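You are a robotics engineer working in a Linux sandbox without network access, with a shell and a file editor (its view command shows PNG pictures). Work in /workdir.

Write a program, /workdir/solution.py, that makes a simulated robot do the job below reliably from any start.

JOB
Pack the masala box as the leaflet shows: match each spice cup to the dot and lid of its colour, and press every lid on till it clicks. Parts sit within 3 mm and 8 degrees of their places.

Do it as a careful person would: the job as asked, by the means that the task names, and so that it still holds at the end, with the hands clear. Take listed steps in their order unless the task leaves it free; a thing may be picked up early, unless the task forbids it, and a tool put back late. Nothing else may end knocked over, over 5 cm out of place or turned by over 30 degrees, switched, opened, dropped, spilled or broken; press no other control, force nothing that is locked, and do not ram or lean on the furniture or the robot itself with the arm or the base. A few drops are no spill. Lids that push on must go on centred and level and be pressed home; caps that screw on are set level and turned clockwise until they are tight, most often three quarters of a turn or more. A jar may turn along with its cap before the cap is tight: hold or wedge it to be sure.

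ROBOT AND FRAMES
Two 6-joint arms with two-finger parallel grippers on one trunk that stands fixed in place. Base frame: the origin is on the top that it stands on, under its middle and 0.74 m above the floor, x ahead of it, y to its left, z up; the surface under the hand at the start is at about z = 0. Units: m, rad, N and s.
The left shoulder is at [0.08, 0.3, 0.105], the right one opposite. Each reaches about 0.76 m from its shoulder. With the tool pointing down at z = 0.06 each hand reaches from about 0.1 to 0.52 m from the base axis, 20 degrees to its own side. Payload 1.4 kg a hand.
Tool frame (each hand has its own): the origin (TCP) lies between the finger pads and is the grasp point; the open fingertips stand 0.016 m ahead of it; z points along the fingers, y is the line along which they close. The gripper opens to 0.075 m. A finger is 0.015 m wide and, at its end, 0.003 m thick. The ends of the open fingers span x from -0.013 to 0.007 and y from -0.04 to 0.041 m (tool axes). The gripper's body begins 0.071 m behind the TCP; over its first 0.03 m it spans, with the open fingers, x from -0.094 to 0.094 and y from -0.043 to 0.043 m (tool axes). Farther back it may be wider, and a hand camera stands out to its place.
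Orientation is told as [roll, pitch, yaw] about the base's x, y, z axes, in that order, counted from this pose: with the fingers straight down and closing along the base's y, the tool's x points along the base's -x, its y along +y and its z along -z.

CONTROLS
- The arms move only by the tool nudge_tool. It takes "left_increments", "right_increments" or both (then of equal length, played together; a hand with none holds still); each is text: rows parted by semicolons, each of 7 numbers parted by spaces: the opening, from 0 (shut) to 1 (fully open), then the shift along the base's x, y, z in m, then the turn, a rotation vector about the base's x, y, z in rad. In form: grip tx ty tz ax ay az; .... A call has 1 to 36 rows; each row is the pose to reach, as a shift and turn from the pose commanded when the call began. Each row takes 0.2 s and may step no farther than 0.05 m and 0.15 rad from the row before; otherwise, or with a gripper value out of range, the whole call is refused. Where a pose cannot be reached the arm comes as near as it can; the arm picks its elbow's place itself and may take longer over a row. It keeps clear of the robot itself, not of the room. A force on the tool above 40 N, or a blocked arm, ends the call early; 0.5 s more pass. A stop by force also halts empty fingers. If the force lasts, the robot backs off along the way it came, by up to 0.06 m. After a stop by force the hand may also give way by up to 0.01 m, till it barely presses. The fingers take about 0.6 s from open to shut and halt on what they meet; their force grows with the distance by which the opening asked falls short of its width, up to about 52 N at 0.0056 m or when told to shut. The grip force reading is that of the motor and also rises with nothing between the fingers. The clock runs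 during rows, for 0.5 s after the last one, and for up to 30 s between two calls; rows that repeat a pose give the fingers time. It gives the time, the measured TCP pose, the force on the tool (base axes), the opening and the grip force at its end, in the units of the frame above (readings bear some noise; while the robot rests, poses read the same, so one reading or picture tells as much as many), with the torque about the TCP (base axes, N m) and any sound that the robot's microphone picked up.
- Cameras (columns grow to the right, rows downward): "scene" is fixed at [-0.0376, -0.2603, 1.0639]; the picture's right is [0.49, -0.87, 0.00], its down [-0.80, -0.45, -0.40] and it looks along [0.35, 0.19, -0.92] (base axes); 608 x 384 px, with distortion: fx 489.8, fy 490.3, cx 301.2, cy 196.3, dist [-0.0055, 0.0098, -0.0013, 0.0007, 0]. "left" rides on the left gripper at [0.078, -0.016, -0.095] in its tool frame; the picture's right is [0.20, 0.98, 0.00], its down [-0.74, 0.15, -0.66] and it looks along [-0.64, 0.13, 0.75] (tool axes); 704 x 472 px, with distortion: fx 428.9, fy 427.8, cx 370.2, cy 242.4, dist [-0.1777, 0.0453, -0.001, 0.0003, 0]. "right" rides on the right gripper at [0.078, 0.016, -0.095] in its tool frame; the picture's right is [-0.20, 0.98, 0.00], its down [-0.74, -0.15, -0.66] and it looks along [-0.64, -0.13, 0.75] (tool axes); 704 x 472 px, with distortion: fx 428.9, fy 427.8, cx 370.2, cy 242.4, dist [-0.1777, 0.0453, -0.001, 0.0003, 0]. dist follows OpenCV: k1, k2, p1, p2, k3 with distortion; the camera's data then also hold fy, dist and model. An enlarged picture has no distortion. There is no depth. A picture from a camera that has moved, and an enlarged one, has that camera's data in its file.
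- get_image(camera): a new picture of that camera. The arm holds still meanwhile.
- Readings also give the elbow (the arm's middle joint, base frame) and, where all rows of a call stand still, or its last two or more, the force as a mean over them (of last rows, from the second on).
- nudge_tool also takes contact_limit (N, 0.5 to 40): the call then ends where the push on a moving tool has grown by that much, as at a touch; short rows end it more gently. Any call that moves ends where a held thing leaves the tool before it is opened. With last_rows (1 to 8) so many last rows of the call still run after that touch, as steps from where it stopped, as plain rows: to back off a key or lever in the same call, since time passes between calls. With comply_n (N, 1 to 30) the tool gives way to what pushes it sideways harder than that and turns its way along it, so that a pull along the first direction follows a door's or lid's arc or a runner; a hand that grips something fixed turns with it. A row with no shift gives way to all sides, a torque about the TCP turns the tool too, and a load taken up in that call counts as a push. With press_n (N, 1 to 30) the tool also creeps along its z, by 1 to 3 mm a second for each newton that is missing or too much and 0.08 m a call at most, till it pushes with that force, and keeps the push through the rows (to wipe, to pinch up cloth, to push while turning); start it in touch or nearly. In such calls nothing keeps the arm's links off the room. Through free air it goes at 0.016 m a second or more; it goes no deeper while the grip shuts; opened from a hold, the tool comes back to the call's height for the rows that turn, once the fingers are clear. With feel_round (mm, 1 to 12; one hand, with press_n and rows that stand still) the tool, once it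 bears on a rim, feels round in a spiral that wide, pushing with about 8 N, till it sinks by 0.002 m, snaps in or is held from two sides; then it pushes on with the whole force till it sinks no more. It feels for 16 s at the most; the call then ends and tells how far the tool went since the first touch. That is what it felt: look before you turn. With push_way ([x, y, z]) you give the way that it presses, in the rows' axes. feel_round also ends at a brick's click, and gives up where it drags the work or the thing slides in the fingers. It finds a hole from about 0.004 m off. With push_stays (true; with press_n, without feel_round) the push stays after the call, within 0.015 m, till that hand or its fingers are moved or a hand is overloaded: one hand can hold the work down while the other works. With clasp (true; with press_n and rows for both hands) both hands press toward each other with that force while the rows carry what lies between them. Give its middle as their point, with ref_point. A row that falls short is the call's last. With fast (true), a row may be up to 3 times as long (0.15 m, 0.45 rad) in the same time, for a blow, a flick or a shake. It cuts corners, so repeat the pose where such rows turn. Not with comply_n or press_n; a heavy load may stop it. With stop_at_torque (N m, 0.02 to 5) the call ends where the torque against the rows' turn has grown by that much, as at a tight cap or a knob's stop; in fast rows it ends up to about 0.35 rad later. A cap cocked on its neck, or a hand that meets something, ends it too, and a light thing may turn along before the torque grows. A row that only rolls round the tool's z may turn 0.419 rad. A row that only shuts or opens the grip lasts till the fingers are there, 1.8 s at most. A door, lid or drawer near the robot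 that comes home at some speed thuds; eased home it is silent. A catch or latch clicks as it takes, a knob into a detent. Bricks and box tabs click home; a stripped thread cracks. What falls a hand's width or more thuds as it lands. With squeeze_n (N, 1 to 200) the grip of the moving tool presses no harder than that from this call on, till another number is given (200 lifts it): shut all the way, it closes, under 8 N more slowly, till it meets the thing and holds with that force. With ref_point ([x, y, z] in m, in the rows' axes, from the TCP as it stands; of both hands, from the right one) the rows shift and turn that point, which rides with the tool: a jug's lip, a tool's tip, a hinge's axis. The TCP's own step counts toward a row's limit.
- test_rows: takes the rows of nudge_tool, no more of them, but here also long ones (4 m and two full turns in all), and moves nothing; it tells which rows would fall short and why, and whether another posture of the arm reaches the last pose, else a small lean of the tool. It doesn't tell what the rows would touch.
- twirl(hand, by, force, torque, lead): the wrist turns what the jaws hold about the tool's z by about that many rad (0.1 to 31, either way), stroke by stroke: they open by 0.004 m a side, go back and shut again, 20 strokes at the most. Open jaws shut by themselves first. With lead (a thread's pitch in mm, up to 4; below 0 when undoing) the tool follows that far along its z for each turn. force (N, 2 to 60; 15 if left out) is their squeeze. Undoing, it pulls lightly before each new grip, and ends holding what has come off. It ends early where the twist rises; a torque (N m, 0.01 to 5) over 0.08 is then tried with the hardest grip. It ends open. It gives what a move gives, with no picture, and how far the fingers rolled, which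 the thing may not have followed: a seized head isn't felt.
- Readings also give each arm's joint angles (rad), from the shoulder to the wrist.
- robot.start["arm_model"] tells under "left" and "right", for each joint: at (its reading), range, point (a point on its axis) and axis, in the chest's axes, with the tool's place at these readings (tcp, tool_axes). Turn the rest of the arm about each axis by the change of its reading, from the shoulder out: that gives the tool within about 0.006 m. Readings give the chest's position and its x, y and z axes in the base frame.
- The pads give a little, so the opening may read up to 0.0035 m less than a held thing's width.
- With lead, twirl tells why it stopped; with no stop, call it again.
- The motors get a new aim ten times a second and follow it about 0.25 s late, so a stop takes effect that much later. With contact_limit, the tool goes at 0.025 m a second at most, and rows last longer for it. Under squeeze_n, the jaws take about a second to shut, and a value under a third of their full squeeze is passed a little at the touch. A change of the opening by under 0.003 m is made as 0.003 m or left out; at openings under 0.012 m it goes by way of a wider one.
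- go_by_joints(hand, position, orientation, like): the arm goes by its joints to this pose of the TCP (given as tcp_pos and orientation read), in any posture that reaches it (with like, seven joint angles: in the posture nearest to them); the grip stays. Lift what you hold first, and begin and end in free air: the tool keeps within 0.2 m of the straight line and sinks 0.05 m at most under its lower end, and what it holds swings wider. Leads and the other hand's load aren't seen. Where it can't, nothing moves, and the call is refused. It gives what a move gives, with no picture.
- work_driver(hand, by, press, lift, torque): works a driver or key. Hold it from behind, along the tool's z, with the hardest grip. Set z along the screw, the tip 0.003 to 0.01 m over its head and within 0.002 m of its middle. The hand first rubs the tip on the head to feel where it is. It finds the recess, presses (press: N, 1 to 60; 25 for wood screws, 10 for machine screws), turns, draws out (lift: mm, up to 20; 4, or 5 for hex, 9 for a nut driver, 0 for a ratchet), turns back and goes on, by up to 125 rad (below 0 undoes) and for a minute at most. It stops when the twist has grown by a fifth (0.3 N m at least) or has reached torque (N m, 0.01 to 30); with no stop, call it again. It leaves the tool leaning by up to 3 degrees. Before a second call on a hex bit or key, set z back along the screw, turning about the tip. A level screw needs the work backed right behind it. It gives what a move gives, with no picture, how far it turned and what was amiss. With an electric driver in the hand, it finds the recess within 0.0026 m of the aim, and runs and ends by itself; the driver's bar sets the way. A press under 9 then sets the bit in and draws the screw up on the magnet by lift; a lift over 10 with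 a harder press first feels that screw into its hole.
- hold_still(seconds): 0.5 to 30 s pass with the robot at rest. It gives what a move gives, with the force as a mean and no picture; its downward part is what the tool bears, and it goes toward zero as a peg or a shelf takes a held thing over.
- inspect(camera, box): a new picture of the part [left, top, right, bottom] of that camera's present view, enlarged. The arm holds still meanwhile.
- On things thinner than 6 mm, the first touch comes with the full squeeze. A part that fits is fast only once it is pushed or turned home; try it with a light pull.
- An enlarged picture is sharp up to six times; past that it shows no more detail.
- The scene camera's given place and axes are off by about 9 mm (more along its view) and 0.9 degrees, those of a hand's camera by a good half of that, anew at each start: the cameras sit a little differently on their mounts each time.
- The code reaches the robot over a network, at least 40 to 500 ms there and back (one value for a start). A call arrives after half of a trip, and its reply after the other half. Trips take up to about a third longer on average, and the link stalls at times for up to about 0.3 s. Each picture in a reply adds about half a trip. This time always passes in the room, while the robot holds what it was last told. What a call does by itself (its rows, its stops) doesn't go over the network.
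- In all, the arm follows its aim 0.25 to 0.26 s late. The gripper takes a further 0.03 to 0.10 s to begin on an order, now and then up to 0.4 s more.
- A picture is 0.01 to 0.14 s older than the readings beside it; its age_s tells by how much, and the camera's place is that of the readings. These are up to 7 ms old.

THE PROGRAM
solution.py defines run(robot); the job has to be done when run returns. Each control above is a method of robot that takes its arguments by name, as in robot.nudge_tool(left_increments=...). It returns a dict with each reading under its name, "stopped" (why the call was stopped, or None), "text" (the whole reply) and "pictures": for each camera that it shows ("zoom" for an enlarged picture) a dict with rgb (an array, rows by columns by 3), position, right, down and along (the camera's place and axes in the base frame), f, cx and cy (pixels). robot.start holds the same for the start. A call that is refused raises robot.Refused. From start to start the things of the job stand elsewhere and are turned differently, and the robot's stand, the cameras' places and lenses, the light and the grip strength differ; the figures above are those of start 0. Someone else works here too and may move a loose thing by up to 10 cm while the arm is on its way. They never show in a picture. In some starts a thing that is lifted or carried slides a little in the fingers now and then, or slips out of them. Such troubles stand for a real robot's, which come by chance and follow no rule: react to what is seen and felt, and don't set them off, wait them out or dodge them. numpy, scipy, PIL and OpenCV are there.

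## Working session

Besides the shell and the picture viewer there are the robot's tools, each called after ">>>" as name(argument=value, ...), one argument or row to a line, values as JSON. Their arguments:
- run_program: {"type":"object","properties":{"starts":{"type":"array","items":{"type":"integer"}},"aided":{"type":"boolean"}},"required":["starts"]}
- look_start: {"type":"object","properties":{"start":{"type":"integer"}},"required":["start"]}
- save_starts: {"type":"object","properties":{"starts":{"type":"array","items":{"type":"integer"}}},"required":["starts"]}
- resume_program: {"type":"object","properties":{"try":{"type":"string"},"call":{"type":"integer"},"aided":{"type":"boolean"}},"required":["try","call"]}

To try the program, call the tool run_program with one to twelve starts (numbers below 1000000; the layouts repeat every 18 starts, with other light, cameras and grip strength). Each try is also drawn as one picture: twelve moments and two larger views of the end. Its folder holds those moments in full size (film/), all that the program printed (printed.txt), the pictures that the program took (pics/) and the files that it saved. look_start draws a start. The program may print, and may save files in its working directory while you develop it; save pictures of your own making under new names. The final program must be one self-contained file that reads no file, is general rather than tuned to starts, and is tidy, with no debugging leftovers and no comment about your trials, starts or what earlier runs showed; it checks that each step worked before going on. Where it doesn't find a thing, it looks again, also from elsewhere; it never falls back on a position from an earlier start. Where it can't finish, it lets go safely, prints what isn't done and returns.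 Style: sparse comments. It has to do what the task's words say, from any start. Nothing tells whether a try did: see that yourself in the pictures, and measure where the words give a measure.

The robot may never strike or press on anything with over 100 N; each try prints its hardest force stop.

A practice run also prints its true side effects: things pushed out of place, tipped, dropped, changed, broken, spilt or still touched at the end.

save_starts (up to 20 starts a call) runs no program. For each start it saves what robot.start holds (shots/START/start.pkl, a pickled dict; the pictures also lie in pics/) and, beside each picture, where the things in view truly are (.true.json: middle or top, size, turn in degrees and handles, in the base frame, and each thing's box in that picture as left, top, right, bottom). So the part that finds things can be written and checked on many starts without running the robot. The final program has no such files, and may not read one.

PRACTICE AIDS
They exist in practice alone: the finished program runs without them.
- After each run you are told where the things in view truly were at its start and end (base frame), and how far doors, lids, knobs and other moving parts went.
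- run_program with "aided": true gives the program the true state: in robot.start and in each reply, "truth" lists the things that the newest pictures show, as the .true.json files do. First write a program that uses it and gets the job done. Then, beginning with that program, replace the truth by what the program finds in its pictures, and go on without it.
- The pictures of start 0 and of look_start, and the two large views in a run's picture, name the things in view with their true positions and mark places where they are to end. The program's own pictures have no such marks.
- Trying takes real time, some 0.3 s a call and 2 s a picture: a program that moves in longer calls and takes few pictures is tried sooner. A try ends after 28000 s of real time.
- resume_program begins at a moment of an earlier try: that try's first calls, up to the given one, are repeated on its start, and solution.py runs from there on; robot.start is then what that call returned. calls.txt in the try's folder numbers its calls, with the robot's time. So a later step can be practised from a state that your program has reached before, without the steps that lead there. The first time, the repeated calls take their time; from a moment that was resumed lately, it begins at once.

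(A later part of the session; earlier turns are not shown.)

View /workdir/tmp/m.png

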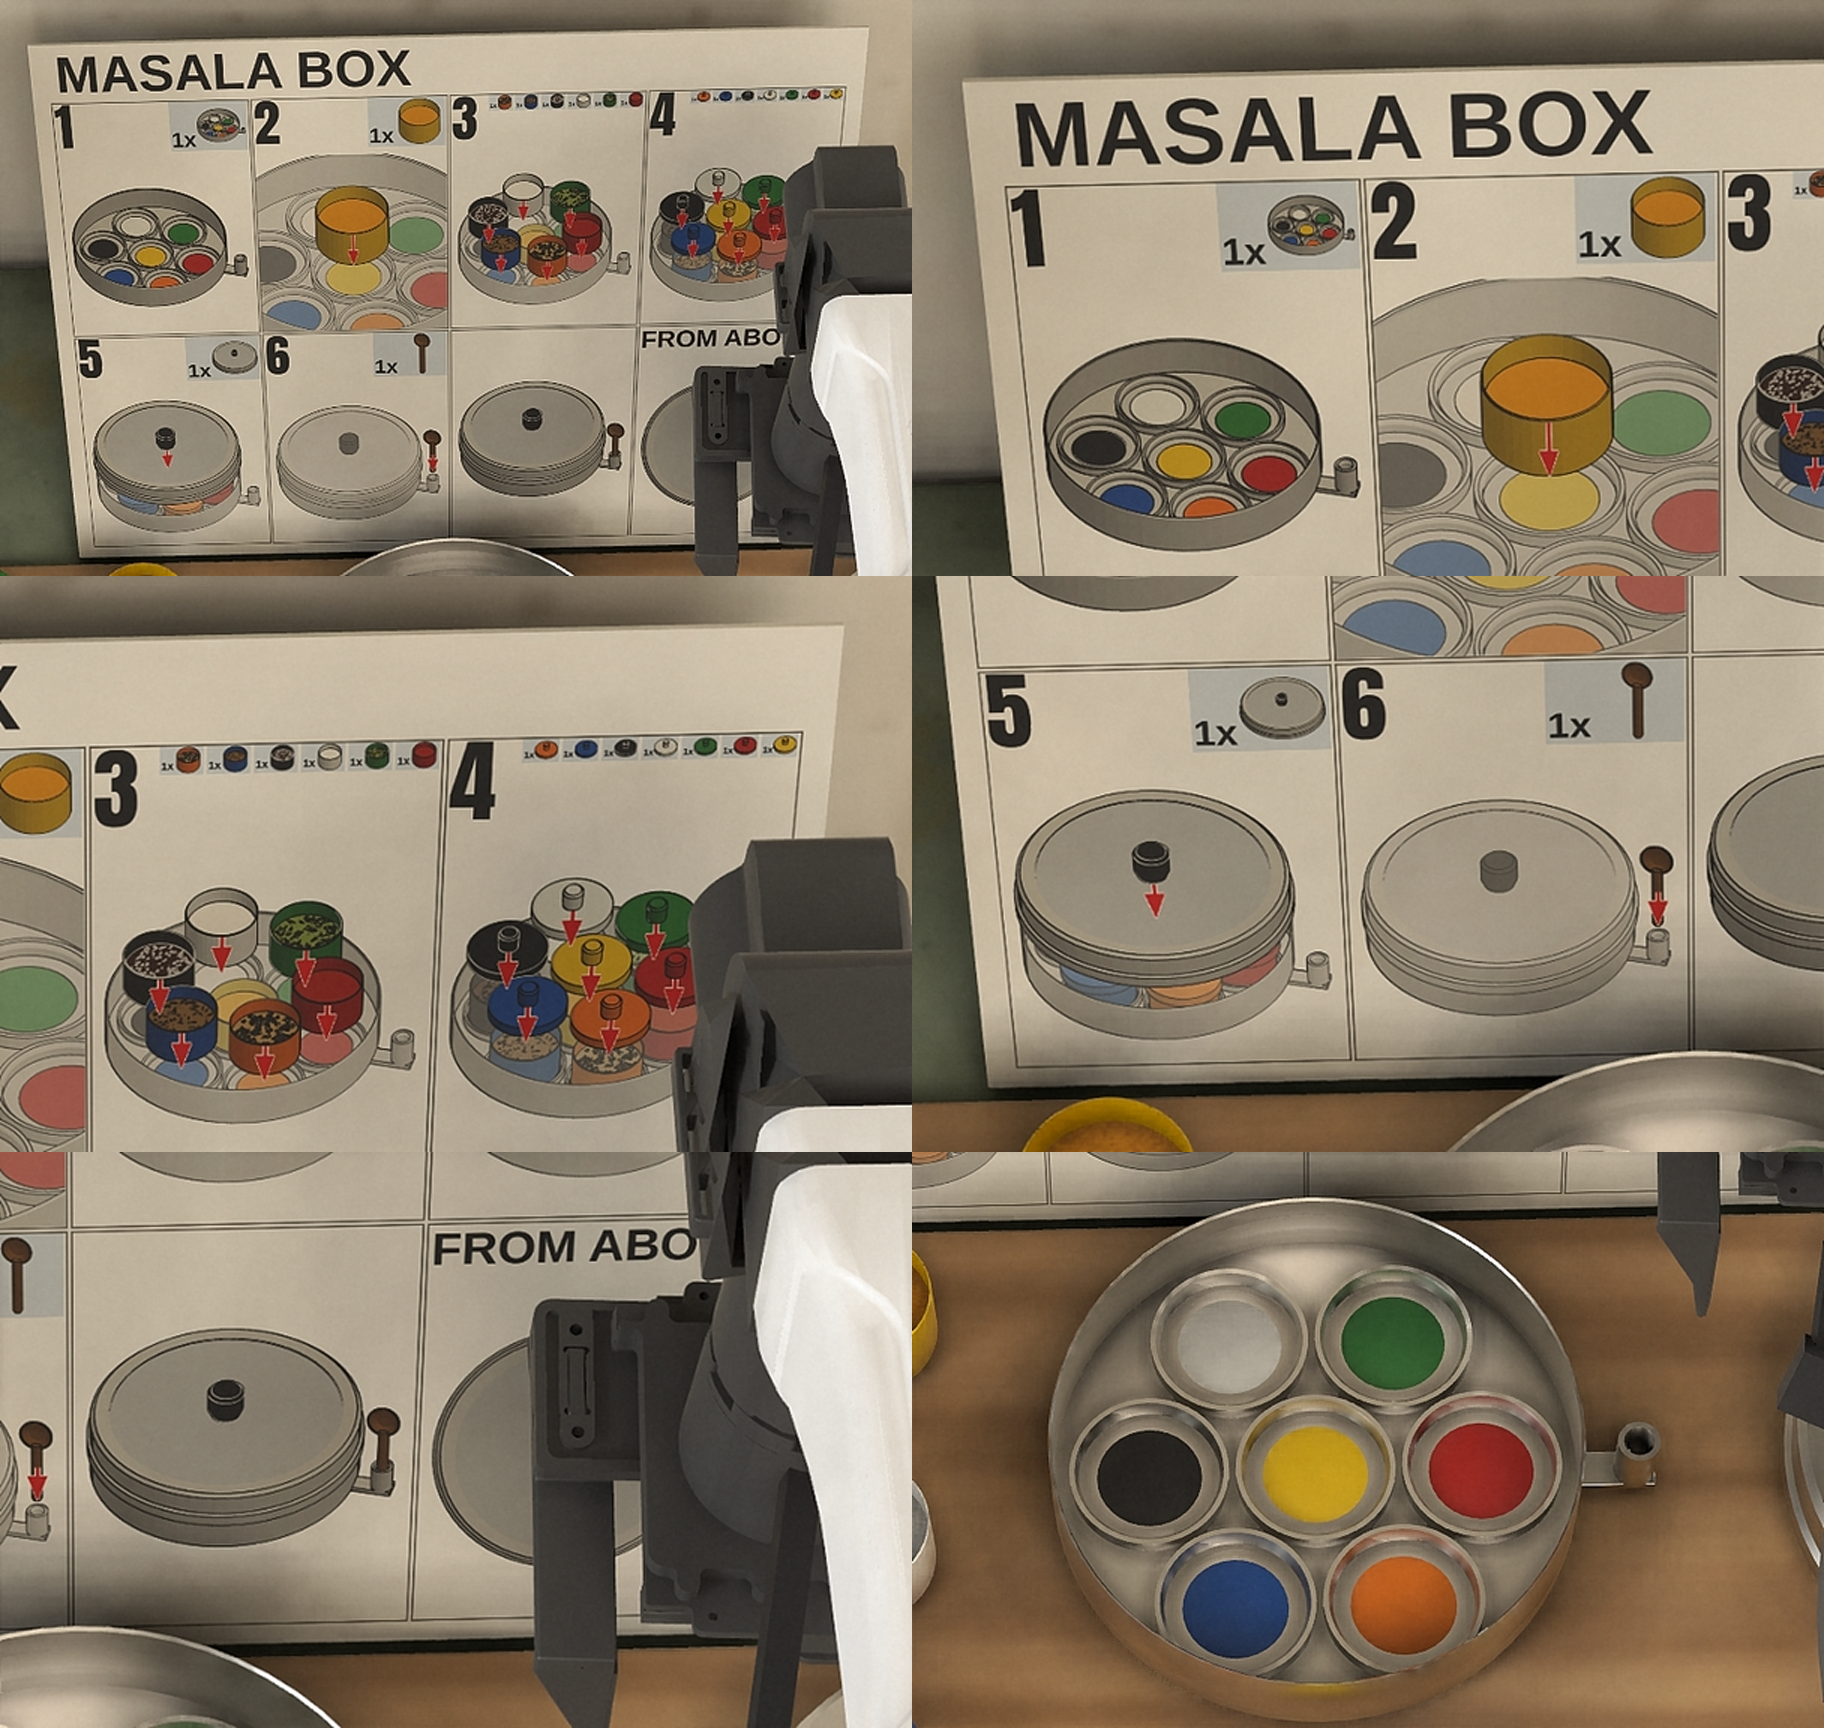

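View /workdir/runs/002_start6/film.png

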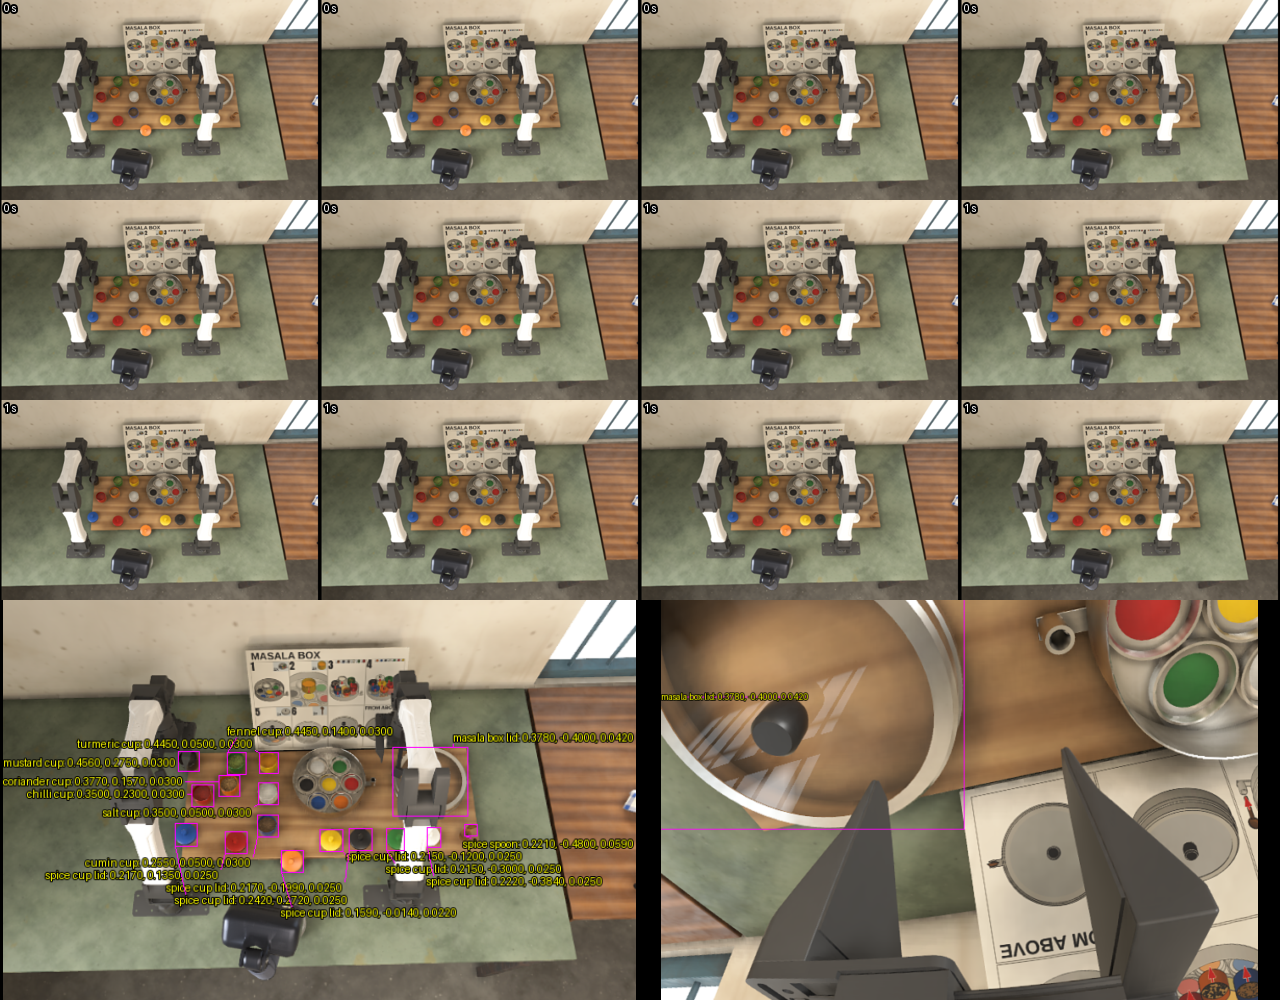

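```bash
cd /workdir
cat > solution.py <<'E'
import numpy as np, cv2, time
def rows(g,d,rv=(0,0,0),n=None,hold=0):
    d=np.array(d,float);rv=np.array(rv,float)
    n=n or int(max(1,np.ceil(np.linalg.norm(d)/0.04),np.ceil(np.linalg.norm(rv)/0.14)))
    R=[[g,*(d*k/n),*(rv*k/n)] for k in range(1,n+1)]
    R+=[R[-1]]*hold
    return '; '.join(' '.join('%.5f'%v for v in r) for r in R)
def run(robot):
    t=time.time()
    r=robot.nudge_tool(right_increments=rows(1,[0,0,0.05]))
    print(time.time()-t, r['text'], list(r.keys()), list(r['pictures']))
    t=time.time()
    r=robot.hold_still(seconds=0.5)
    print(time.time()-t, r['text'])
    t=time.time()
    r=robot.get_image(camera='right')
    print(time.time()-t, r['text'],r.get('truth'))
    t=time.time()
    r=robot.test_rows(right_increments='1 0.1 0.2 0 0 0 0')
    print(time.time()-t, r)
    t=time.time()
    r=robot.go_by_joints(hand='right',position=[0.36,-0.17,0.12],orientation=[0,0,0.4])
    print(time.time()-t, r['text'])
    r=robot.get_image(camera='right')
    for d in [[0.002,0,0]]*3+[[-0.002,0,0]]*4+[[0,0.002,0]]*3+[[0,-0.002,0]]*4+[[0,0,0.002]]*3+[[0,0,-0.002]]*4:
        t=time.time()
        r=robot.nudge_tool(right_increments=rows(1,d))
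        print(round(time.time()-t,1),d,r['clock'],r['right_tcp_pos'],r['right_orientation'],r['right_ft_force'],r['right_joint angles'])
E
```

```text
(no output)
```

>>> run_program(
  starts=[6],
  aided=true,
)

```text
start 6: the program ran to its end; ended at 20 s after 27 calls; force stops 0; side effects: none; picture: runs/003_start6/film.png
truly, at the start (base frame, m): turmeric cup middle [0.445, 0.05, 0.03], turned -90.0 degrees; chilli cup middle [0.35, 0.23, 0.03], turned -90.0 degrees; fennel cup middle [0.445, 0.14, 0.03], turned -90.0 degrees; salt cup middle [0.35, 0.05, 0.03], turned -90.0 degrees; mustard cup middle [0.456, 0.275, 0.03], turned -141.0 degrees; cumin cup middle [0.255, 0.05, 0.03], turned -90.0 degrees; coriander cup middle [0.377, 0.157, 0.03], turned 97.0 degrees; spice spoon middle [0.221, -0.48, 0.059], turned -90.0 degrees; spice cup lid middle [0.215, -0.12, 0.025], turned -90.0 degrees; spice cup lid middle [0.217, 0.135, 0.025], turned 106.0 degrees; spice cup lid middle [0.215, -0.3, 0.025], turned -90.0 degrees; spice cup lid middle [0.222, -0.384, 0.025], turned 8.0 degrees; spice cup lid middle [0.217, -0.199, 0.025], turned 77.0 degrees; spice cup lid middle [0.242, 0.272, 0.025], turned 124.0 degrees; spice cup lid middle [0.159, -0.014, 0.022], turned -32.0 degrees; masala box lid middle [0.378, -0.4, 0.042], turned -90.0 degrees
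truly, at the end (base frame, m): turmeric cup middle [0.445, 0.05, 0.03], turned -90.0 degrees; chilli cup middle [0.35, 0.23, 0.03], turned -90.0 degrees; fennel cup middle [0.445, 0.14, 0.03], turned -90.0 degrees; salt cup middle [0.35, 0.05, 0.03], turned -90.0 degrees; mustard cup middle [0.456, 0.275, 0.03], turned -141.0 degrees; cumin cup middle [0.255, 0.05, 0.03], turned -90.0 degrees; coriander cup middle [0.377, 0.157, 0.03], turned 97.0 degrees; spice spoon middle [0.221, -0.48, 0.059], turned -90.0 degrees; spice cup lid middle [0.215, -0.12, 0.025], turned -90.0 degrees; spice cup lid middle [0.217, 0.135, 0.025], turned 106.0 degrees; spice cup lid middle [0.222, -0.384, 0.025], turned 8.0 degrees; spice cup lid middle [0.217, -0.199, 0.025], turned 77.0 degrees; spice cup lid middle [0.242, 0.272, 0.025], turned 124.0 degrees; spice cup lid middle [0.159, -0.014, 0.022], turned -32.0 degrees; masala box lid middle [0.378, -0.4, 0.042], turned -90.0 degrees; masala box middle [0.38, -0.134, 0.032], turned -90.0 degrees
 [-3.4, -1.8, -1.4] [0.405, 0.405, 0.0, 1.356, 1.379, 1.567, 0.005]
0.7 [-0.002, 0, 0] 6.8 [0.3642, -0.1688, 0.1195] [0.003, 0.0, 0.4] [2.4, 0.9, 0.5] [0.405, 0.403, 0.0, 1.361, 1.379, 1.567, 0.005]
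0.8 [-0.002, 0, 0] 7.5 [0.3617, -0.169, 0.1193] [0.003, 0.005, 0.403] [3.9, 1.7, 1.5] [0.408, 0.396, 0.0, 1.372, 1.377, 1.567, 0.005]
0.9 [-0.002, 0, 0] 8.4 [0.3595, -0.1696, 0.1187] [0.004, 0.007, 0.403] [3.3, 1.1, 2.1] [0.408, 0.389, 0.0, 1.384, 1.374, 1.567, 0.005]
0.8 [-0.002, 0, 0] 9.2 [0.3579, -0.169, 0.1191] [0.004, 0.007, 0.403] [3.7, 1.4, 1.3] [0.412, 0.384, 0.0, 1.391, 1.374, 1.567, 0.009]
0.8 [0, 0.002, 0] 10.0 [0.3578, -0.167, 0.1194] [0.003, 0.005, 0.403] [-2.8, -2.7, -2.2] [0.417, 0.384, 0.0, 1.388, 1.374, 1.567, 0.014]
0.8 [0, 0.002, 0] 10.8 [0.3578, -0.1648, 0.1203] [0.004, 0.0, 0.402] [2.5, 1.2, 2.0] [0.422, 0.384, 0.0, 1.384, 1.374, 1.567, 0.019]
1.2 [0, 0.002, 0] 11.6 [0.3577, -0.1634, 0.1204] [0.004, 0.0, 0.402] [-4.3, -2.1, -1.8] [0.426, 0.386, 0.0, 1.381, 1.375, 1.567, 0.024]
0.8 [0, -0.002, 0] 12.4 [0.3583, -0.1645, 0.1203] [0.003, 0.0, 0.4] [1.0, 0.1, 1.6] [0.422, 0.386, 0.0, 1.381, 1.374, 1.567, 0.023]
0.7 [0, -0.002, 0] 13.2 [0.3579, -0.1663, 0.1195] [0.003, 0.004, 0.395] [3.3, 2.1, 1.3] [0.417, 0.386, 0.0, 1.386, 1.374, 1.567, 0.023]
0.8 [0, -0.002, 0] 14.0 [0.3572, -0.1681, 0.1196] [0.003, 0.003, 0.393] [1.3, 1.8, 0.3] [0.414, 0.38, 0.0, 1.391, 1.374, 1.567, 0.021]
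0.8 [0, -0.002, 0] 14.8 [0.3573, -0.1698, 0.1192] [0.002, 0.005, 0.393] [3.1, 2.2, 0.8] [0.41, 0.379, 0.0, 1.396, 1.372, 1.567, 0.016]
0.8 [0, 0, 0.002] 15.6 [0.3579, -0.1696, 0.1202] [0.002, 0.002, 0.394] [-0.5, -0.7, -1.2] [0.408, 0.379, 0.0, 1.391, 1.374, 1.567, 0.016]
0.8 [0, 0, 0.002] 16.4 [0.3572, -0.1703, 0.1224] [0.002, 0.002, 0.394] [0.9, 0.9, -1.7] [0.408, 0.377, 0.0, 1.388, 1.381, 1.569, 0.014]
1.2 [0, 0, 0.002] 17.1 [0.3571, -0.1706, 0.1237] [0.002, 0.003, 0.393] [-0.1, 0.3, -1.1] [0.408, 0.375, 0.0, 1.382, 1.386, 1.569, 0.014]
0.8 [0, 0, -0.002] 17.9 [0.3574, -0.1711, 0.1234] [0.002, 0.004, 0.394] [1.4, 0.6, 1.3] [0.407, 0.375, 0.0, 1.384, 1.386, 1.569, 0.012]
0.8 [0, 0, -0.002] 18.7 [0.3563, -0.1709, 0.1213] [0.002, 0.005, 0.394] [2.8, 1.8, 0.8] [0.407, 0.374, 0.0, 1.395, 1.377, 1.569, 0.012]
0.8 [0, 0, -0.002] 19.5 [0.3563, -0.1709, 0.1193] [0.002, 0.005, 0.394] [3.2, 0.9, 2.1] [0.408, 0.374, 0.0, 1.403, 1.368, 1.569, 0.012]
0.7 [0, 0, -0.002] 20.3 [0.3563, -0.1711, 0.1177] [0.002, 0.005, 0.394] [3.7, 1.3, 0.7] [0.408, 0.374, 0.0, 1.41, 1.363, 1.569, 0.012]
```

```bash
cd /workdir; ls runs/*/pics | tail -20
```

```text
003_zoom.json
003_zoom.png
004_zoom.json
004_zoom.png
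005_zoom.json
005_zoom.png
006_zoom.json
006_zoom.png

runs/003_start6/pics:
000_left.json
000_left.png
000_right.json
000_right.png
000_scene.json
000_scene.png
003_right.json
003_right.png
006_right.json
006_right.png
```

```bash
cd /workdir; head -c 5000 runs/003_start6/printed.txt; cat runs/003_start6/pics/006_right.json
```

```text
0.9032204151153564 clock: 1.0
left_tcp_pos: [0.3995, 0.2979, 0.1171]
left_orientation: [-0.003, -0.009, 0.005]
left_ft_force: [0.1, 0.2, 0.2]
left_ft_torque: [0.0, -0.03, 0.03]
left_width: 0.0751
left_grasp_force: 0.0
left_joint angles: [0.003, 0.429, 0.0, 1.332, 1.372, 1.567, 0.009]
left_elbow: [0.19, 0.2998, 0.3449]
right_tcp_pos: [0.3968, -0.297, 0.1534]
right_orientation: [0.005, -0.003, -0.004]
right_ft_force: [-1.0, -0.2, -0.4]
right_ft_torque: [0.03, 0.0, 0.0]
right_width: 0.0751
right_grasp_force: 0.1
right_joint angles: [0.005, 0.443, 0.0, 1.166, 1.529, 1.566, 0.009]
right_elbow: [0.1928, -0.2991, 0.3441]
right hand out of reach, approached as far as the arm can: row 2 (row 2: joint 4 at its end (1 is at the shoulder); short by 0.026 m and 0.0 rad)
right joints allow a turn about the tool's z of: [2.094, -2.094]
chest position: [0.0001, 0.0002, 0.1051]
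chest axes: [[1.0, 0.0, 0.0], [0.0, 1.0, 0.0], [0.0, 0.0, 1.0]] ['stopped', 'text', 'clock', 'left_tcp_pos', 'left_orientation', 'left_ft_force', 'left_ft_torque', 'left_width', 'left_grasp_force', 'left_joint angles', 'left_elbow', 'right_tcp_pos', 'right_orientation', 'right_ft_force', 'right_ft_torque', 'right_width', 'right_grasp_force', 'right_joint angles', 'right_elbow', 'right hand out of reach, approached as far as the arm can', "right joints allow a turn about the tool's z of", 'chest position', 'chest axes', 'truth', 'pictures'] []
0.9423081874847412 clock: 2.1
left_tcp_pos: [0.3995, 0.2979, 0.1171]
left_orientation: [-0.003, -0.009, 0.005]
left_ft_force: [-0.3, 0.3, 0.2]
left_mean force: [-0.08, -0.3, -0.03]
left_ft_torque: [-0.02, 0.01, 0.02]
left_width: 0.0751
left_grasp_force: 0.0
left_joint angles: [0.003, 0.429, 0.0, 1.332, 1.372, 1.567, 0.009]
left_elbow: [0.19, 0.2998, 0.3449]
right_tcp_pos: [0.3968, -0.297, 0.1534]
right_orientation: [0.005, -0.003, -0.004]
right_ft_force: [-1.1, -0.1, -1.5]
right_mean force: [-1.0, 0.04, -0.79]
right_ft_torque: [-0.01, -0.04, 0.02]
right_width: 0.0751
right_grasp_force: 0.1
right_joint angles: [0.005, 0.443, 0.0, 1.166, 1.529, 1.566, 0.009]
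right_elbow: [0.1928, -0.2991, 0.3441]
chest position: [0.0001, 0.0002, 0.1051]
chest axes: [[1.0, 0.0, 0.0], [0.0, 1.0, 0.0], [0.0, 0.0, 1.0]]
1.151463270187378 taken [{'name': 'turmeric cup', 'centre': [0.445, 0.05, 0.03], 'size': [0.052, 0.052, 0.036], 'yaw': -90.0, 'tilt': 0, 'foot_top_z': [0.012, 0.048]}, {'name': 'chilli cup', 'centre': [0.35, 0.23, 0.03], 'size': [0.052, 0.052, 0.036], 'yaw': -90.0, 'tilt': 0, 'foot_top_z': [0.012, 0.048]}, {'name': 'fennel cup', 'centre': [0.445, 0.14, 0.03], 'size': [0.052, 0.052, 0.036], 'yaw': -90.0, 'tilt': 0, 'foot_top_z': [0.012, 0.048]}, {'name': 'salt cup', 'centre': [0.35, 0.05, 0.03], 'size': [0.052, 0.052, 0.036], 'yaw': -90.0, 'tilt': 0, 'foot_top_z': [0.012, 0.048]}, {'name': 'mustard cup', 'centre': [0.456, 0.275, 0.03], 'size': [0.052, 0.052, 0.036], 'yaw': -141.0, 'tilt': 0, 'foot_top_z': [0.012, 0.048]}, {'name': 'cumin cup', 'centre': [0.255, 0.05, 0.03], 'size': [0.052, 0.052, 0.036], 'yaw': -90.0, 'tilt': 0, 'foot_top_z': [0.012, 0.048]}, {'name': 'coriander cup', 'centre': [0.377, 0.157, 0.03], 'size': [0.052, 0.052, 0.036], 'yaw': 97.0, 'tilt': 0, 'foot_top_z': [0.012, 0.048]}, {'name': 'spice spoon', 'centre': [0.221, -0.48, 0.059], 'size': [0.025, 0.009, 0.094], 'yaw': -90.0, 'tilt': 0, 'foot_top_z': [0.012, 0.106]}, {'name': 'spice cup lid', 'centre': [0.215, -0.12, 0.025], 'size': [0.058, 0.058, 0.026], 'yaw': -90.0, 'tilt': 0, 'foot_top_z': [0.012, 0.038]}, {'name': 'spice cup lid', 'centre': [0.217, 0.135, 0.025], 'size': [0.058, 0.058, 0.026], 'yaw': 106.0, 'tilt': 0, 'foot_top_z': [0.012, 0.038]}, {'name': 'spice cup lid', 'centre': [0.215, -0.3, 0.025], 'size': [0.058, 0.058, 0.026], 'yaw': -90.0, 'tilt': 0, 'foot_top_z': [0.012, 0.038]}, {'name': 'spice cup lid', 'centre': [0.222, -0.384, 0.025], 'size':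 [0.058, 0.058, 0.026], 'yaw': 8.0, 'tilt': 0, 'foot_top_z': [0.012, 0.038]}, {'name': 'spice cup lid', 'centre': [0.217, -0.199, 0.025], 'size': [0.058, 0.058, 0.026], 'yaw': 77.0, 'tilt': 0, 'foot_top_z': [0.012, 0.038]}, {'name': 'spice cup lid', 'centre': [0.242, 0.272, 0.025], 'size': [0.058, 0.058, 0.026], 'yaw': 124.0, 'tilt': 0, 'foot_top_z': [0.012, 0.038]}, {'name': 'spice cup lid', 'centre': [0.159, -0.014, 0.022], 'size': [0.058, 0.058, 0.026], 'yaw': -32.0, 'tilt': 19, 'foot_top_z': [-0.003, 0.047]}, {'name': 'masala box lid', 'centre': [0.378, -0.4, 0.042], 'size': [0.21, 0.21, 0.06], 'yaw': -90.0, 'tilt': 0, 'foot_top_z': [0.012, 0.072]}]
0.21656155586242676 {'stopped': None, 'text': 'right hand would fall short: row 1 (row 1: joint 4 at its end (1 is at the shoulder); short by 0.213 m and 0.0 rad; no clear posture reaches the last pose from here; it does with the tool turned by [0.367, -0.367, 0.0] rad about the base axes)', 'right hand would fall short': 'row 1 (row 1: joint 4 at its end (1 is at the shoulder); short by 0.213 m and 0.0 rad; no clear posture reaches the la{"position": [0.284, -0.1831, 0.2117], "right": [-0.1978, 0.9803, 0.0022], "down": [0.7427, 0.1484, 0.653], "along": [0.6397, 0.1308, -0.7574], "f": 428.9, "cx": 370.2, "cy": 242.4, "fy": 427.8, "dist": [-0.1777, 0.0453, -0.001, 0.0003, 0], "model": "radial", "age_s": 0.048}
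```

View /workdir/runs/003_start6/pics/006_right.png

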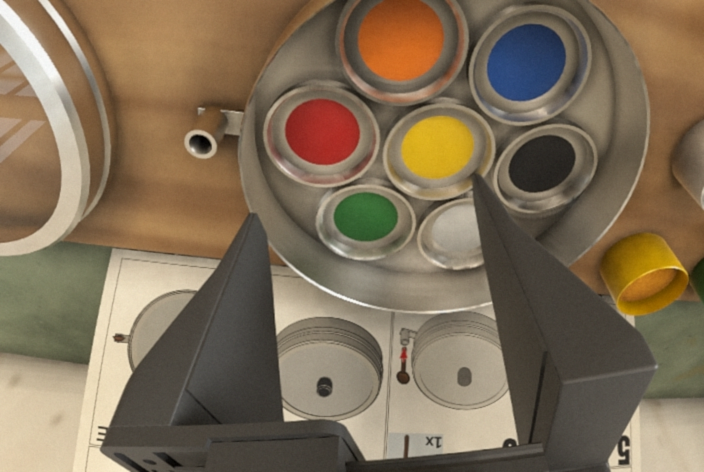

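```bash
cd /workdir; tail -c +5000 runs/003_start6/printed.txt | head -c 2300; python3 - <<'E'
import pickle,numpy as np
np.set_printoptions(precision=4,suppress=True,linewidth=150)
from scipy.spatial.transform import Rotation as Rot
for i in [0,6,8,12]:
  s=pickle.load(open(f'shots/{i}/start.pkl','rb'))
  for h in ['left','right']:
    m=s['arm_model'][h]
    at=np.array(m['at']);P=np.array(m['point']);A=np.array(m['axis'])
    q=np.array([0,0,0,np.pi/2,np.pi/2,np.pi/2,0])
    T=np.eye(4);pts=[];ax=[]
    for j in range(7):
        pts.append(T[:3,:3]@P[j]+T[:3,3]);ax.append(T[:3,:3]@A[j])
        if j==2: continue
        R=Rot.from_rotvec(A[j]/np.linalg.norm(A[j])*(q[j]-at[j])).as_matrix()
        M=np.eye(4);M[:3,:3]=R;M[:3,3]=P[j]-R@P[j];T=T@M
    print(i,h,np.array(pts)[[0,1,3,4,5,6]].ravel(),'\n  ',np.array(ax)[[0,1,3,4,5,6]].ravel(),'\n  ',T[:3,:3]@m['tcp']+T[:3,3],(T[:3,:3]@np.array(m['tool_axes']).T).ravel())
E
```

```text
ast pose from here; it does with the tool turned by [0.367, -0.367, 0.0] rad about the base axes)', 'truth': [{'name': 'turmeric cup', 'centre': [0.445, 0.05, 0.03], 'size': [0.052, 0.052, 0.036], 'yaw': -90.0, 'tilt': 0, 'foot_top_z': [0.012, 0.048]}, {'name': 'chilli cup', 'centre': [0.35, 0.23, 0.03], 'size': [0.052, 0.052, 0.036], 'yaw': -90.0, 'tilt': 0, 'foot_top_z': [0.012, 0.048]}, {'name': 'fennel cup', 'centre': [0.445, 0.14, 0.03], 'size': [0.052, 0.052, 0.036], 'yaw': -90.0, 'tilt': 0, 'foot_top_z': [0.012, 0.048]}, {'name': 'salt cup', 'centre': [0.35, 0.05, 0.03], 'size': [0.052, 0.052, 0.036], 'yaw': -90.0, 'tilt': 0, 'foot_top_z': [0.012, 0.048]}, {'name': 'mustard cup', 'centre': [0.456, 0.275, 0.03], 'size': [0.052, 0.052, 0.036], 'yaw': -141.0, 'tilt': 0, 'foot_top_z': [0.012, 0.048]}, {'name': 'cumin cup', 'centre': [0.255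, 0.05, 0.03], 'size': [0.052, 0.052, 0.036], 'yaw': -90.0, 'tilt': 0, 'foot_top_z': [0.012, 0.048]}, {'name': 'coriander cup', 'centre': [0.377, 0.157, 0.03], 'size': [0.052, 0.052, 0.036], 'yaw': 97.0, 'tilt': 0, 'foot_top_z': [0.012, 0.048]}, {'name': 'spice spoon', 'centre': [0.221, -0.48, 0.059], 'size': [0.025, 0.009, 0.094], 'yaw': -90.0, 'tilt': 0, 'foot_top_z': [0.012, 0.106]}, {'name': 'spice cup lid', 'centre': [0.215, -0.12, 0.025], 'size': [0.058, 0.058, 0.026], 'yaw': -90.0, 'tilt': 0, 'foot_top_z': [0.012, 0.038]}, {'name': 'spice cup lid', 'centre': [0.217, 0.135, 0.025], 'size': [0.058, 0.058, 0.026], 'yaw': 106.0, 'tilt': 0, 'foot_top_z': [0.012, 0.038]}, {'name': 'spice cup lid', 'centre': [0.215, -0.3, 0.025], 'size': [0.058, 0.058, 0.026], 'yaw': -90.0, 'tilt': 0, 'foot_top_z': [0.012, 0.038]}, {'name': 'spice cup lid', 'centre': [0.222, -0.384, 0.025], 'size': [0.058, 0.058, 0.026], 'yaw': 8.0, 'tilt': 0, 'foot_top_z': [0.012, 0.038]}, {'name': 'spice cup lid', 'centre': [0.217, -0.199, 0.025], 'size': [0.058, 0.058, 0.026], 'yaw': 77.0, 'tilt': 0, 'foot_top_z': [0.012, 0.038]}, {'name': 'spice cup lid', 'centre': [0.242, 0.272, 0.025], 'size': [0.058, 0.058, 0.026], 'yaw': 124.0, 'tilt': 0, 'foot_top_z': [0.012, 0.038]}, {'name': 'spice cup lid', 'centre': [0.159, -0.014, 0.022], 'size': [0.058, 0.058, 0.026], 'yaw': -32.0, 'tilt': 19, 'foot_top_z': [-0.003, 0.047]}, {'name': 'masala box lid', 'centr0 left [ 0.06    0.3    -0.0409  0.08    0.3     0.      0.08    0.3     0.264   0.325   0.3     0.324   0.3645  0.3     0.25    0.3251  0.3     0.2147] 
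   [ 0.      0.     -1.      0.      1.      0.      0.      1.      0.      0.      1.      0.      1.0001 -0.      0.0001 -0.0001 -0.      1.    ] 
   [0.2811 0.3    0.0837] [-1.     -0.0001  0.0001 -0.      1.      0.     -0.     -0.     -1.    ]
0 right [ 0.06   -0.3    -0.0409  0.08   -0.3     0.      0.08   -0.3     0.264   0.325  -0.3     0.324   0.3645 -0.2999  0.25    0.3251 -0.2999  0.2147] 
   [ 0.  0.  1. -0.  1.  0. -0.  1.  0. -0.  1. -0. -1. -0.  0. -0.  0. -1.] 
   [ 0.2811 -0.3     0.0837] [-1.  0. -0.  0.  1.  0.  0.  0. -1.]
6 left [ 0.06    0.3    -0.0409  0.08    0.3     0.      0.0799  0.3     0.264   0.325   0.3     0.324   0.3645  0.3     0.25    0.325   0.3001  0.2147] 
   [ 0.      0.     -1.     -0.0001  1.      0.     -0.0001  1.      0.     -0.0001  1.      0.      1.      0.0001  0.0002 -0.0002 -0.      1.    ] 
   [0.281  0.3    0.0837] [-1.     -0.0001  0.0002 -0.0001  1.      0.     -0.0002  0.0001 -1.    ]
6 right [ 0.06   -0.3    -0.0409  0.08   -0.3     0.      0.0799 -0.2999  0.2641  0.325  -0.3     0.324   0.3644 -0.3001  0.25    0.3249 -0.3     0.2147] 
   [ 0.      0.      1.      0.0001  1.      0.      0.0001  1.      0.      0.0001  1.      0.     -1.      0.0001  0.0001 -0.0001  0.     -1.    ] 
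   [ 0.281  -0.3     0.0837] [-1.     -0.     -0.0001 -0.      1.      0.      0.0001  0.     -1.    ]
8 left [ 0.06    0.3    -0.0409  0.08    0.3     0.      0.08    0.3     0.2641  0.325   0.3     0.324   0.3645  0.3     0.2501  0.325   0.3     0.2148] 
   [ 0.      0.     -1.      0.0001  1.      0.      0.0001  1.     -0.      0.0001  1.     -0.      1.0001 -0.0001  0.0001 -0.0001  0.      1.    ] 
   [0.281  0.3    0.0837] [-1.      0.0001  0.0001 -0.      1.     -0.     -0.     -0.     -1.    ]
8 right [ 0.06   -0.3    -0.0409  0.08   -0.3     0.      0.08   -0.2999  0.264   0.325  -0.3     0.3241  0.3645 -0.3     0.25    0.325  -0.3     0.2148] 
   [ 0.      0.      1.     -0.0001  1.      0.     -0.0001  1.     -0.     -0.0001  1.     -0.     -1.     -0.0001  0.      0.     -0.     -1.    ] 
   [ 0.281  -0.3     0.0837] [-1.     -0.0001  0.     -0.      1.     -0.     -0.     -0.     -1.    ]
12 left [ 0.06    0.3    -0.0409  0.08    0.3    -0.      0.08    0.2999  0.264   0.3249  0.2999  0.3241  0.3645  0.3     0.2501  0.325   0.3     0.2148] 
   [ 0.      0.     -1.      0.0001  1.      0.      0.0001  1.     -0.      0.0001  1.     -0.      1.     -0.0001  0.0003 -0.0002  0.      1.    ] 
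   [0.281  0.3    0.0837] [-1.      0.0001  0.0002  0.0001  1.     -0.     -0.0002 -0.     -1.    ]
12 right [ 0.06   -0.3    -0.0409  0.08   -0.3     0.      0.0799 -0.2999  0.264   0.3249 -0.3     0.324   0.3645 -0.3     0.25    0.3249 -0.3     0.2147] 
   [ 0.      0.      1.     -0.      1.      0.     -0.      1.      0.     -0.      1.      0.     -1.0001 -0.     -0.      0.      0.0001 -1.    ] 
   [ 0.2809 -0.3     0.0837] [-1.     -0.      0.     -0.      1.      0.0001 -0.      0.0001 -1.    ]
```

```bash
mkdir -p /workdir/dev; cd /workdir
cat > dev/kin.py <<'E'
import numpy as np
import cv2
from scipy.spatial.transform import Rotation

SIDE = {'left': 1.0, 'right': -1.0}
DOWN = np.diag([-1.0, 1.0, -1.0])
UP = np.array([0.0, 0.0, 1.0])
Q_LOW = np.array([-2.583, -1.535, 0.035, -1.535, 0.035, -2.059])
Q_HIGH = np.array([3.019, 2.059, 3.054, 1.535, 3.106, 2.059])
UPPER, FORE, FORE_BEND = 0.264, float(np.hypot(0.245, 0.06)), float(np.arctan2(0.06, 0.245))
WRIST, HAND = 0.074, np.array([-0.044, 0.0, -0.1663])


def rx(a):
    c, s = np.cos(a), np.sin(a)
    return np.array([[1, 0, 0], [0, c, -s], [0, s, c]])


def ry(a):
    c, s = np.cos(a), np.sin(a)
    return np.array([[c, 0, s], [0, 1, 0], [-s, 0, c]])


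def rz(a):
    c, s = np.cos(a), np.sin(a)
    return np.array([[c, -s, 0], [s, c, 0], [0, 0, 1]])


def rot(v):
    return cv2.Rodrigues(np.array(v, float))[0]


def rotvec(R):
    return Rotation.from_matrix(R).as_rotvec()


def pose(R, p):
    T = np.eye(4)
    T[:3, :3], T[:3, 3] = R, p
    return T


def inv(T):
    return pose(T[:3, :3].T, -T[:3, :3].T @ T[:3, 3])


def apply(T, pts):
    return np.asarray(pts) @ T[:3, :3].T + T[:3, 3]


def unit(v):
    return np.asarray(v, float) / max(np.linalg.norm(v), 1e-12)


def tool_axes(yaw, pitch):
    return rz(yaw) @ ry(-pitch) @ DOWN


def fk(hand, q):
    s = SIDE[hand]
    R0 = rz(-s * q[0])
    base = np.array([0.06, 0.3 * s, 0.105])
    shoulder = base + R0 @ [0.02, 0, 0]
    R1 = R0 @ ry(q[1])
    elbow = shoulder + R1 @ [0, 0, UPPER]
    R2 = R1 @ ry(q[2] - np.pi / 2)
    wrist = elbow + R2 @ [0.245, 0, 0.06]
    R3 = R2 @ ry(q[3] - np.pi / 2)
    centre = wrist + R3 @ [0, 0, -WRIST]
    R4 = R3 @ rx(s * (q[4] - np.pi / 2))
    R5 = R4 @ rz(s * q[5])
    return pose(R5 @ DOWN, centre + R5 @ HAND)


def ik(hand, T):
    s = SIDE[hand]
    R = T[:3, :3] @ DOWN
    w = T[:3, 3] - R @ HAND - [0.06, 0.3 * s, 0.105]
    yaw = np.arctan2(w[1], w[0])
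    M = rz(-yaw) @ R
    roll = np.arcsin(np.clip(-M[1, 2], -1, 1))
    pitch = np.arctan2(M[0, 2], M[2, 2])
    spin = np.arctan2(M[1, 0], M[1, 1])
    r = np.hypot(w[0], w[1]) - 0.02 + WRIST * np.sin(pitch)
    h = w[2] + WRIST * np.cos(pitch)
    d = np.hypot(r, h)
    if d > UPPER + FORE - 1e-4 or d < 0.05:
        return None
    q1 = np.arctan2(r, h) - np.arccos((d * d + UPPER ** 2 - FORE ** 2) / (2 * d * UPPER))
    q2 = np.arccos((d * d - UPPER ** 2 - FORE ** 2) / (2 * UPPER * FORE)) + FORE_BEND
    return np.array([-s * yaw, q1, q2, pitch - q1 - q2 + np.pi, np.pi / 2 + s * roll, s * spin])


def margin(hand, T):
    q = ik(hand, T)
    if q is None:
        return -1.0
    return min((q - Q_LOW).min(), (Q_HIGH - q).min(), (q[2] - FORE_BEND - 0.3) * 0.5)


def read_pose(r, hand):
    return pose(Rotation.from_euler('xyz', r[hand + '_orientation']).as_matrix() @ DOWN, r[hand + '_tcp_pos'])


def read_q(r, hand):
    return np.delete(np.array(r[hand + '_joint angles'], float), 2)
E
cat > dev/explib.py <<'E'
import pickle, time
class Exp:
    def __init__(s, robot):
        s.robot=robot; s.r=robot.start; s.grip={'left':1,'right':1}; s.log=[]
    def T(s,h): return read_pose(s.r,h)
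    def go(s,h,T,grip=None,step=0.035,hold=0,**kw):
        if grip is not None: s.grip[h]=grip
        A=s.T(h); d=T[:3,3]-A[:3,3]; v=rotvec(T[:3,:3]@A[:3,:3].T)
        n=int(min(36-hold,max(1,np.ceil(np.linalg.norm(d)/step),np.ceil(np.linalg.norm(v)/0.12))))
        R=[[s.grip[h],*(d*k/n),*(v*k/n)] for k in range(1,n+1)]
        R+=[R[-1]]*hold
        s.r=s.robot.nudge_tool(**{h+'_increments':'; '.join(' '.join('%.5f'%x for x in r) for r in R)},**kw)
        ex=[l for l in s.r['text'].split('\n') if not l.startswith(('left_','right_','chest','clock')) and 'joints allow' not in l]
        if ex or s.r['stopped']: print('  !',s.r['stopped'],ex)
        return s.r
    def rel(s,h,d,**kw):
        T=s.T(h).copy(); T[:3,3]+=d
        return s.go(h,T,**kw)
    def snap(s,h,tag='',box=None):
        r=s.robot.get_image(camera=h) if box is None else s.robot.inspect(camera=h,box=box)
        p=r['pictures'][h if box is None else 'zoom']
        s.log.append(dict(tag=tag,hand=h,pic=p,box=box,r={k:v for k,v in s.r.items() if k not in('pictures',)},truth=r.get('truth')))
        return p
    def save(s):
        pickle.dump(s.log,open('log.pkl','wb'))
E
cat > dev/mk.sh <<'E'
#!/bin/bash
cd /workdir/dev; cat kin.py explib.py "$@" > ../solution.py
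E
chmod +x dev/mk.sh
cat > dev/e1.py <<'E'
def run(robot):
    e=Exp(robot)
    box=np.array([0.38,-0.034,0.0])
    rng=np.random.default_rng(1)
    for h in ['right','left']:
        s=SIDE[h]
        az=np.arctan2(box[1]-0.3*s,box[0]-0.06)
        home=e.T(h)
        e.go(h,pose(tool_axes(az*0.3,0.25),[0.38,0.25*s,0.16]))
        n=0
        while n<14:
            yaw=az+rng.uniform(-1.3,1.3); p=rng.uniform(0,0.45)
            T=pose(tool_axes(yaw,p)@rx(rng.uniform(-.15,.15)),box+[0,0,rng.uniform(0.105,0.16)])
            T[:3,3]-=rz(yaw)@[rng.uniform(0,0.05)+p*0.12,rng.uniform(-.02,.02),0]
            if margin(h,T)<0.05: continue
            n+=1
            e.go(h,T); e.snap(h,'box')
            F=fk(h,read_q(e.r,h)); M=e.T(h)
            print(h,np.round((M[:3,3]-T[:3,3])*1000,1),np.round(np.degrees(rotvec(M[:3,:3]@T[:3,:3].T)),1),'fk',np.round((F[:3,3]-M[:3,3])*1000,1),np.round(np.degrees(rotvec(F[:3,:3]@M[:3,:3].T)),2),np.round(ik(h,M)-read_q(e.r,h),3),e.r[h+'_ft_force'])
        e.go(h,pose(tool_axes(az*0.3,0.25),[0.33,0.3*s,0.16]))
    e.save()
E
dev/mk.sh e1.py
```

```text
(no output)
```

>>> run_program(
  starts=[9],
)

```text
start 9: the program ran to its end; ended at 88 s after 60 calls; force stops 0; side effects: none; picture: runs/004_start9/film.png
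truly, at the start (base frame, m): turmeric cup middle [0.445, 0.15, 0.03], turned -90.0 degrees; chilli cup middle [0.35, 0.33, 0.03], turned -90.0 degrees; fennel cup middle [0.468, 0.241, 0.03], turned 73.0 degrees; salt cup middle [0.363, 0.202, 0.03], turned 140.0 degrees; mustard cup middle [0.445, 0.33, 0.03], turned -90.0 degrees; coriander cup middle [0.193, 0.358, 0.03], turned -86.0 degrees; spice spoon middle [0.221, -0.38, 0.059], turned -90.0 degrees; spice cup lid middle [0.215, -0.02, 0.025], turned -90.0 degrees; spice cup lid middle [0.225, 0.223, 0.025], turned 1.0 degrees; spice cup lid middle [0.189, -0.21, 0.025], turned -83.0 degrees; spice cup lid middle [0.208, -0.307, 0.025], turned -48.0 degrees; spice cup lid middle [0.232, -0.126, 0.025], turned 5.0 degrees; spice cup lid middle [0.267, 0.327, 0.025], turned 0.0 degrees; spice cup lid middle [0.178, 0.149, 0.025], turned -175.0 degrees; masala box lid middle [0.449, -0.371, 0.039], turned -179.0 degrees; masala box middle [0.38, -0.034, 0.032], turned -90.0 degrees
truly, at the end (base frame, m): chilli cup middle [0.35, 0.33, 0.03], turned -90.0 degrees; fennel cup middle [0.468, 0.241, 0.03], turned 73.0 degrees; salt cup middle [0.363, 0.202, 0.03], turned 140.0 degrees; mustard cup middle [0.445, 0.33, 0.03], turned -90.0 degrees; cumin cup middle [0.255, 0.15, 0.03], turned -90.0 degrees; coriander cup middle [0.193, 0.358, 0.03], turned -86.0 degrees; spice spoon middle [0.221, -0.38, 0.059], turned -90.0 degrees; spice cup lid middle [0.215, -0.02, 0.025], turned -90.0 degrees; spice cup lid middle [0.225, 0.223, 0.025], turned 1.0 degrees; spice cup lid middle [0.189, -0.21, 0.025], turned -83.0 degrees; spice cup lid middle [0.208, -0.307, 0.025], turned -48.0 degrees; spice cup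 lid middle [0.232, -0.126, 0.025], turned 5.0 degrees; spice cup lid middle [0.267, 0.327, 0.025], turned 0.0 degrees; spice cup lid middle [0.178, 0.149, 0.025], turned -175.0 degrees; masala box lid middle [0.449, -0.371, 0.039], turned -179.0 degrees; masala box middle [0.38, -0.034, 0.032], turned -90.0 degrees
-2.2] [-0.4  0.6  0.9] fk [ 0.2 -0.4  0.2] [-0.   -0.06 -0.05] [ 0.001  0.001 -0.     0.    -0.     0.   ] [4.3, 1.4, 1.3]
right [-1.1  1.7  1.6] [ 1.  -0.6 -0. ] fk [-0.  -0.7 -0.3] [-0.12  0.1  -0.11] [ 0.001 -0.001  0.    -0.002 -0.    -0.001] [0.4, 1.7, 0.8]
right [ 0.9 -0.1  0.3] [-0.6 -0.1  0.2] fk [-0.2 -0.1  0. ] [0.02 0.05 0.03] [ 0.     0.    -0.001 -0.     0.001  0.001] [-3.9, -3.8, -0.6]
right [-0.9  0.5 -1.2] [ 0.6  0.2 -0.1] fk [ 0.5 -0.1  0.3] [ 0.09 -0.17 -0.04] [ 0.001  0.002 -0.002  0.003 -0.001  0.   ] [3.1, 3.0, 1.8]
left [-0.9 -1.7  0.8] [-0.2  0.1 -0.6] fk [-0.1  0.4 -0.2] [0.03 0.02 0.06] [ 0.     0.001 -0.002  0.    -0.    -0.001] [-3.6, 4.1, -2.8]
left [ 1.6  2.1 -2.1] [ 0.6 -0.2  0.8] fk [-0.3 -0.   0. ] [ 0.04  0.04 -0.  ] [-0.001 -0.     0.    -0.001 -0.    -0.   ] [2.1, -1.6, 1.9]
left [ 0.8 -0.7  2.4] [-0.8  0.2 -0.3] fk [-0.3 -0.3  0.3] [-0.11 -0.07 -0.06] [-0.001  0.003 -0.003  0.003  0.     0.   ] [-3.4, 4.8, -2.6]
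left [-1.4  0.5 -1. ] [ 0.5 -0.3  0.5] fk [ 0.3 -0.2  0.1] [-0.06  0.05  0.1 ] [ 0.001 -0.002  0.002 -0.001  0.001 -0.001] [3.0, -3.8, 2.1]
left [ 1.5 -0.5  1.4] [-0.2  0.2  0.1] fk [-0.2 -0.  -0.3] [-0.03  0.01 -0.  ] [-0.     0.001 -0.003  0.002  0.    -0.   ] [-4.5, 3.6, -3.9]
left [-1.   0.  -1.5] [ 0.1  0.2 -0.9] fk [-0.3 -0.3  0.5] [-0.1   0.02 -0.05] [-0.     0.001  0.    -0.     0.001  0.   ] [3.8, -3.7, 1.5]
left [0.4 0.9 0.9] [-0.2 -0.2  0.8] fk [ 0.2 -0.2  0.4] [-0.05 -0.05 -0.  ] [ 0.    -0.     0.002 -0.     0.     0.   ] [-5.0, 3.0, -2.4]
left [-1.4 -2.1 -0.1] [-0.4  0.4 -0.8] fk [ 0.3  0.1 -0.2] [-0.   -0.03  0.02] [ 0.001 -0.    -0.001  0.001 -0.     0.   ] [-3.2, 2.2, -2.2]
left [ 0.3  2.4 -0.3] [0.8 0.  0.8] fk [ 0.3 -0.   0.1] [-0.05  0.03  0.04] [ 0.001 -0.001  0.001 -0.     0.001 -0.   ] [2.7, -3.0, 2.1]
left [ 0.8 -1.1  0.3] [-0.6 -0.5 -0.5] fk [0.3 0.2 0.2] [-0.05 -0.03  0.01] [ 0.001  0.001 -0.001  0.001  0.     0.001] [-2.6, 4.3, -1.2]
left [-0.6 -0.2  0.2] [-0.2 -0.8  0.7] fk [ 0.3  0.3 -0. ] [ 0.02 -0.05  0.03] [ 0.001  0.001 -0.002  0.001 -0.001  0.   ] [-5.3, 4.2, -2.0]
left [ 0.1 -0.9  0.3] [-0.2  0.6  0. ] fk [ 0.1  0.2 -0. ] [ 0.03 -0.02  0.06] [ 0.     0.    -0.     0.    -0.001 -0.001] [2.5, -2.8, 2.1]
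left [ 0.7 -0.1  0.1] [ 0.   0.6 -0.7] fk [ 0.2  0.  -0.1] [-0.05 -0.06  0.  ] [ 0.     0.002 -0.003  0.003 -0.     0.   ] [-2.5, 6.1, -2.9]
left [ 0.5  1.1 -0.4] [-0.2 -0.4  0.7] fk [ 0.  -0.7  0.1] [-0.11  0.06 -0.05] [-0.    -0.002  0.004 -0.001  0.002  0.   ] [-4.6, 4.8, -2.6]
```

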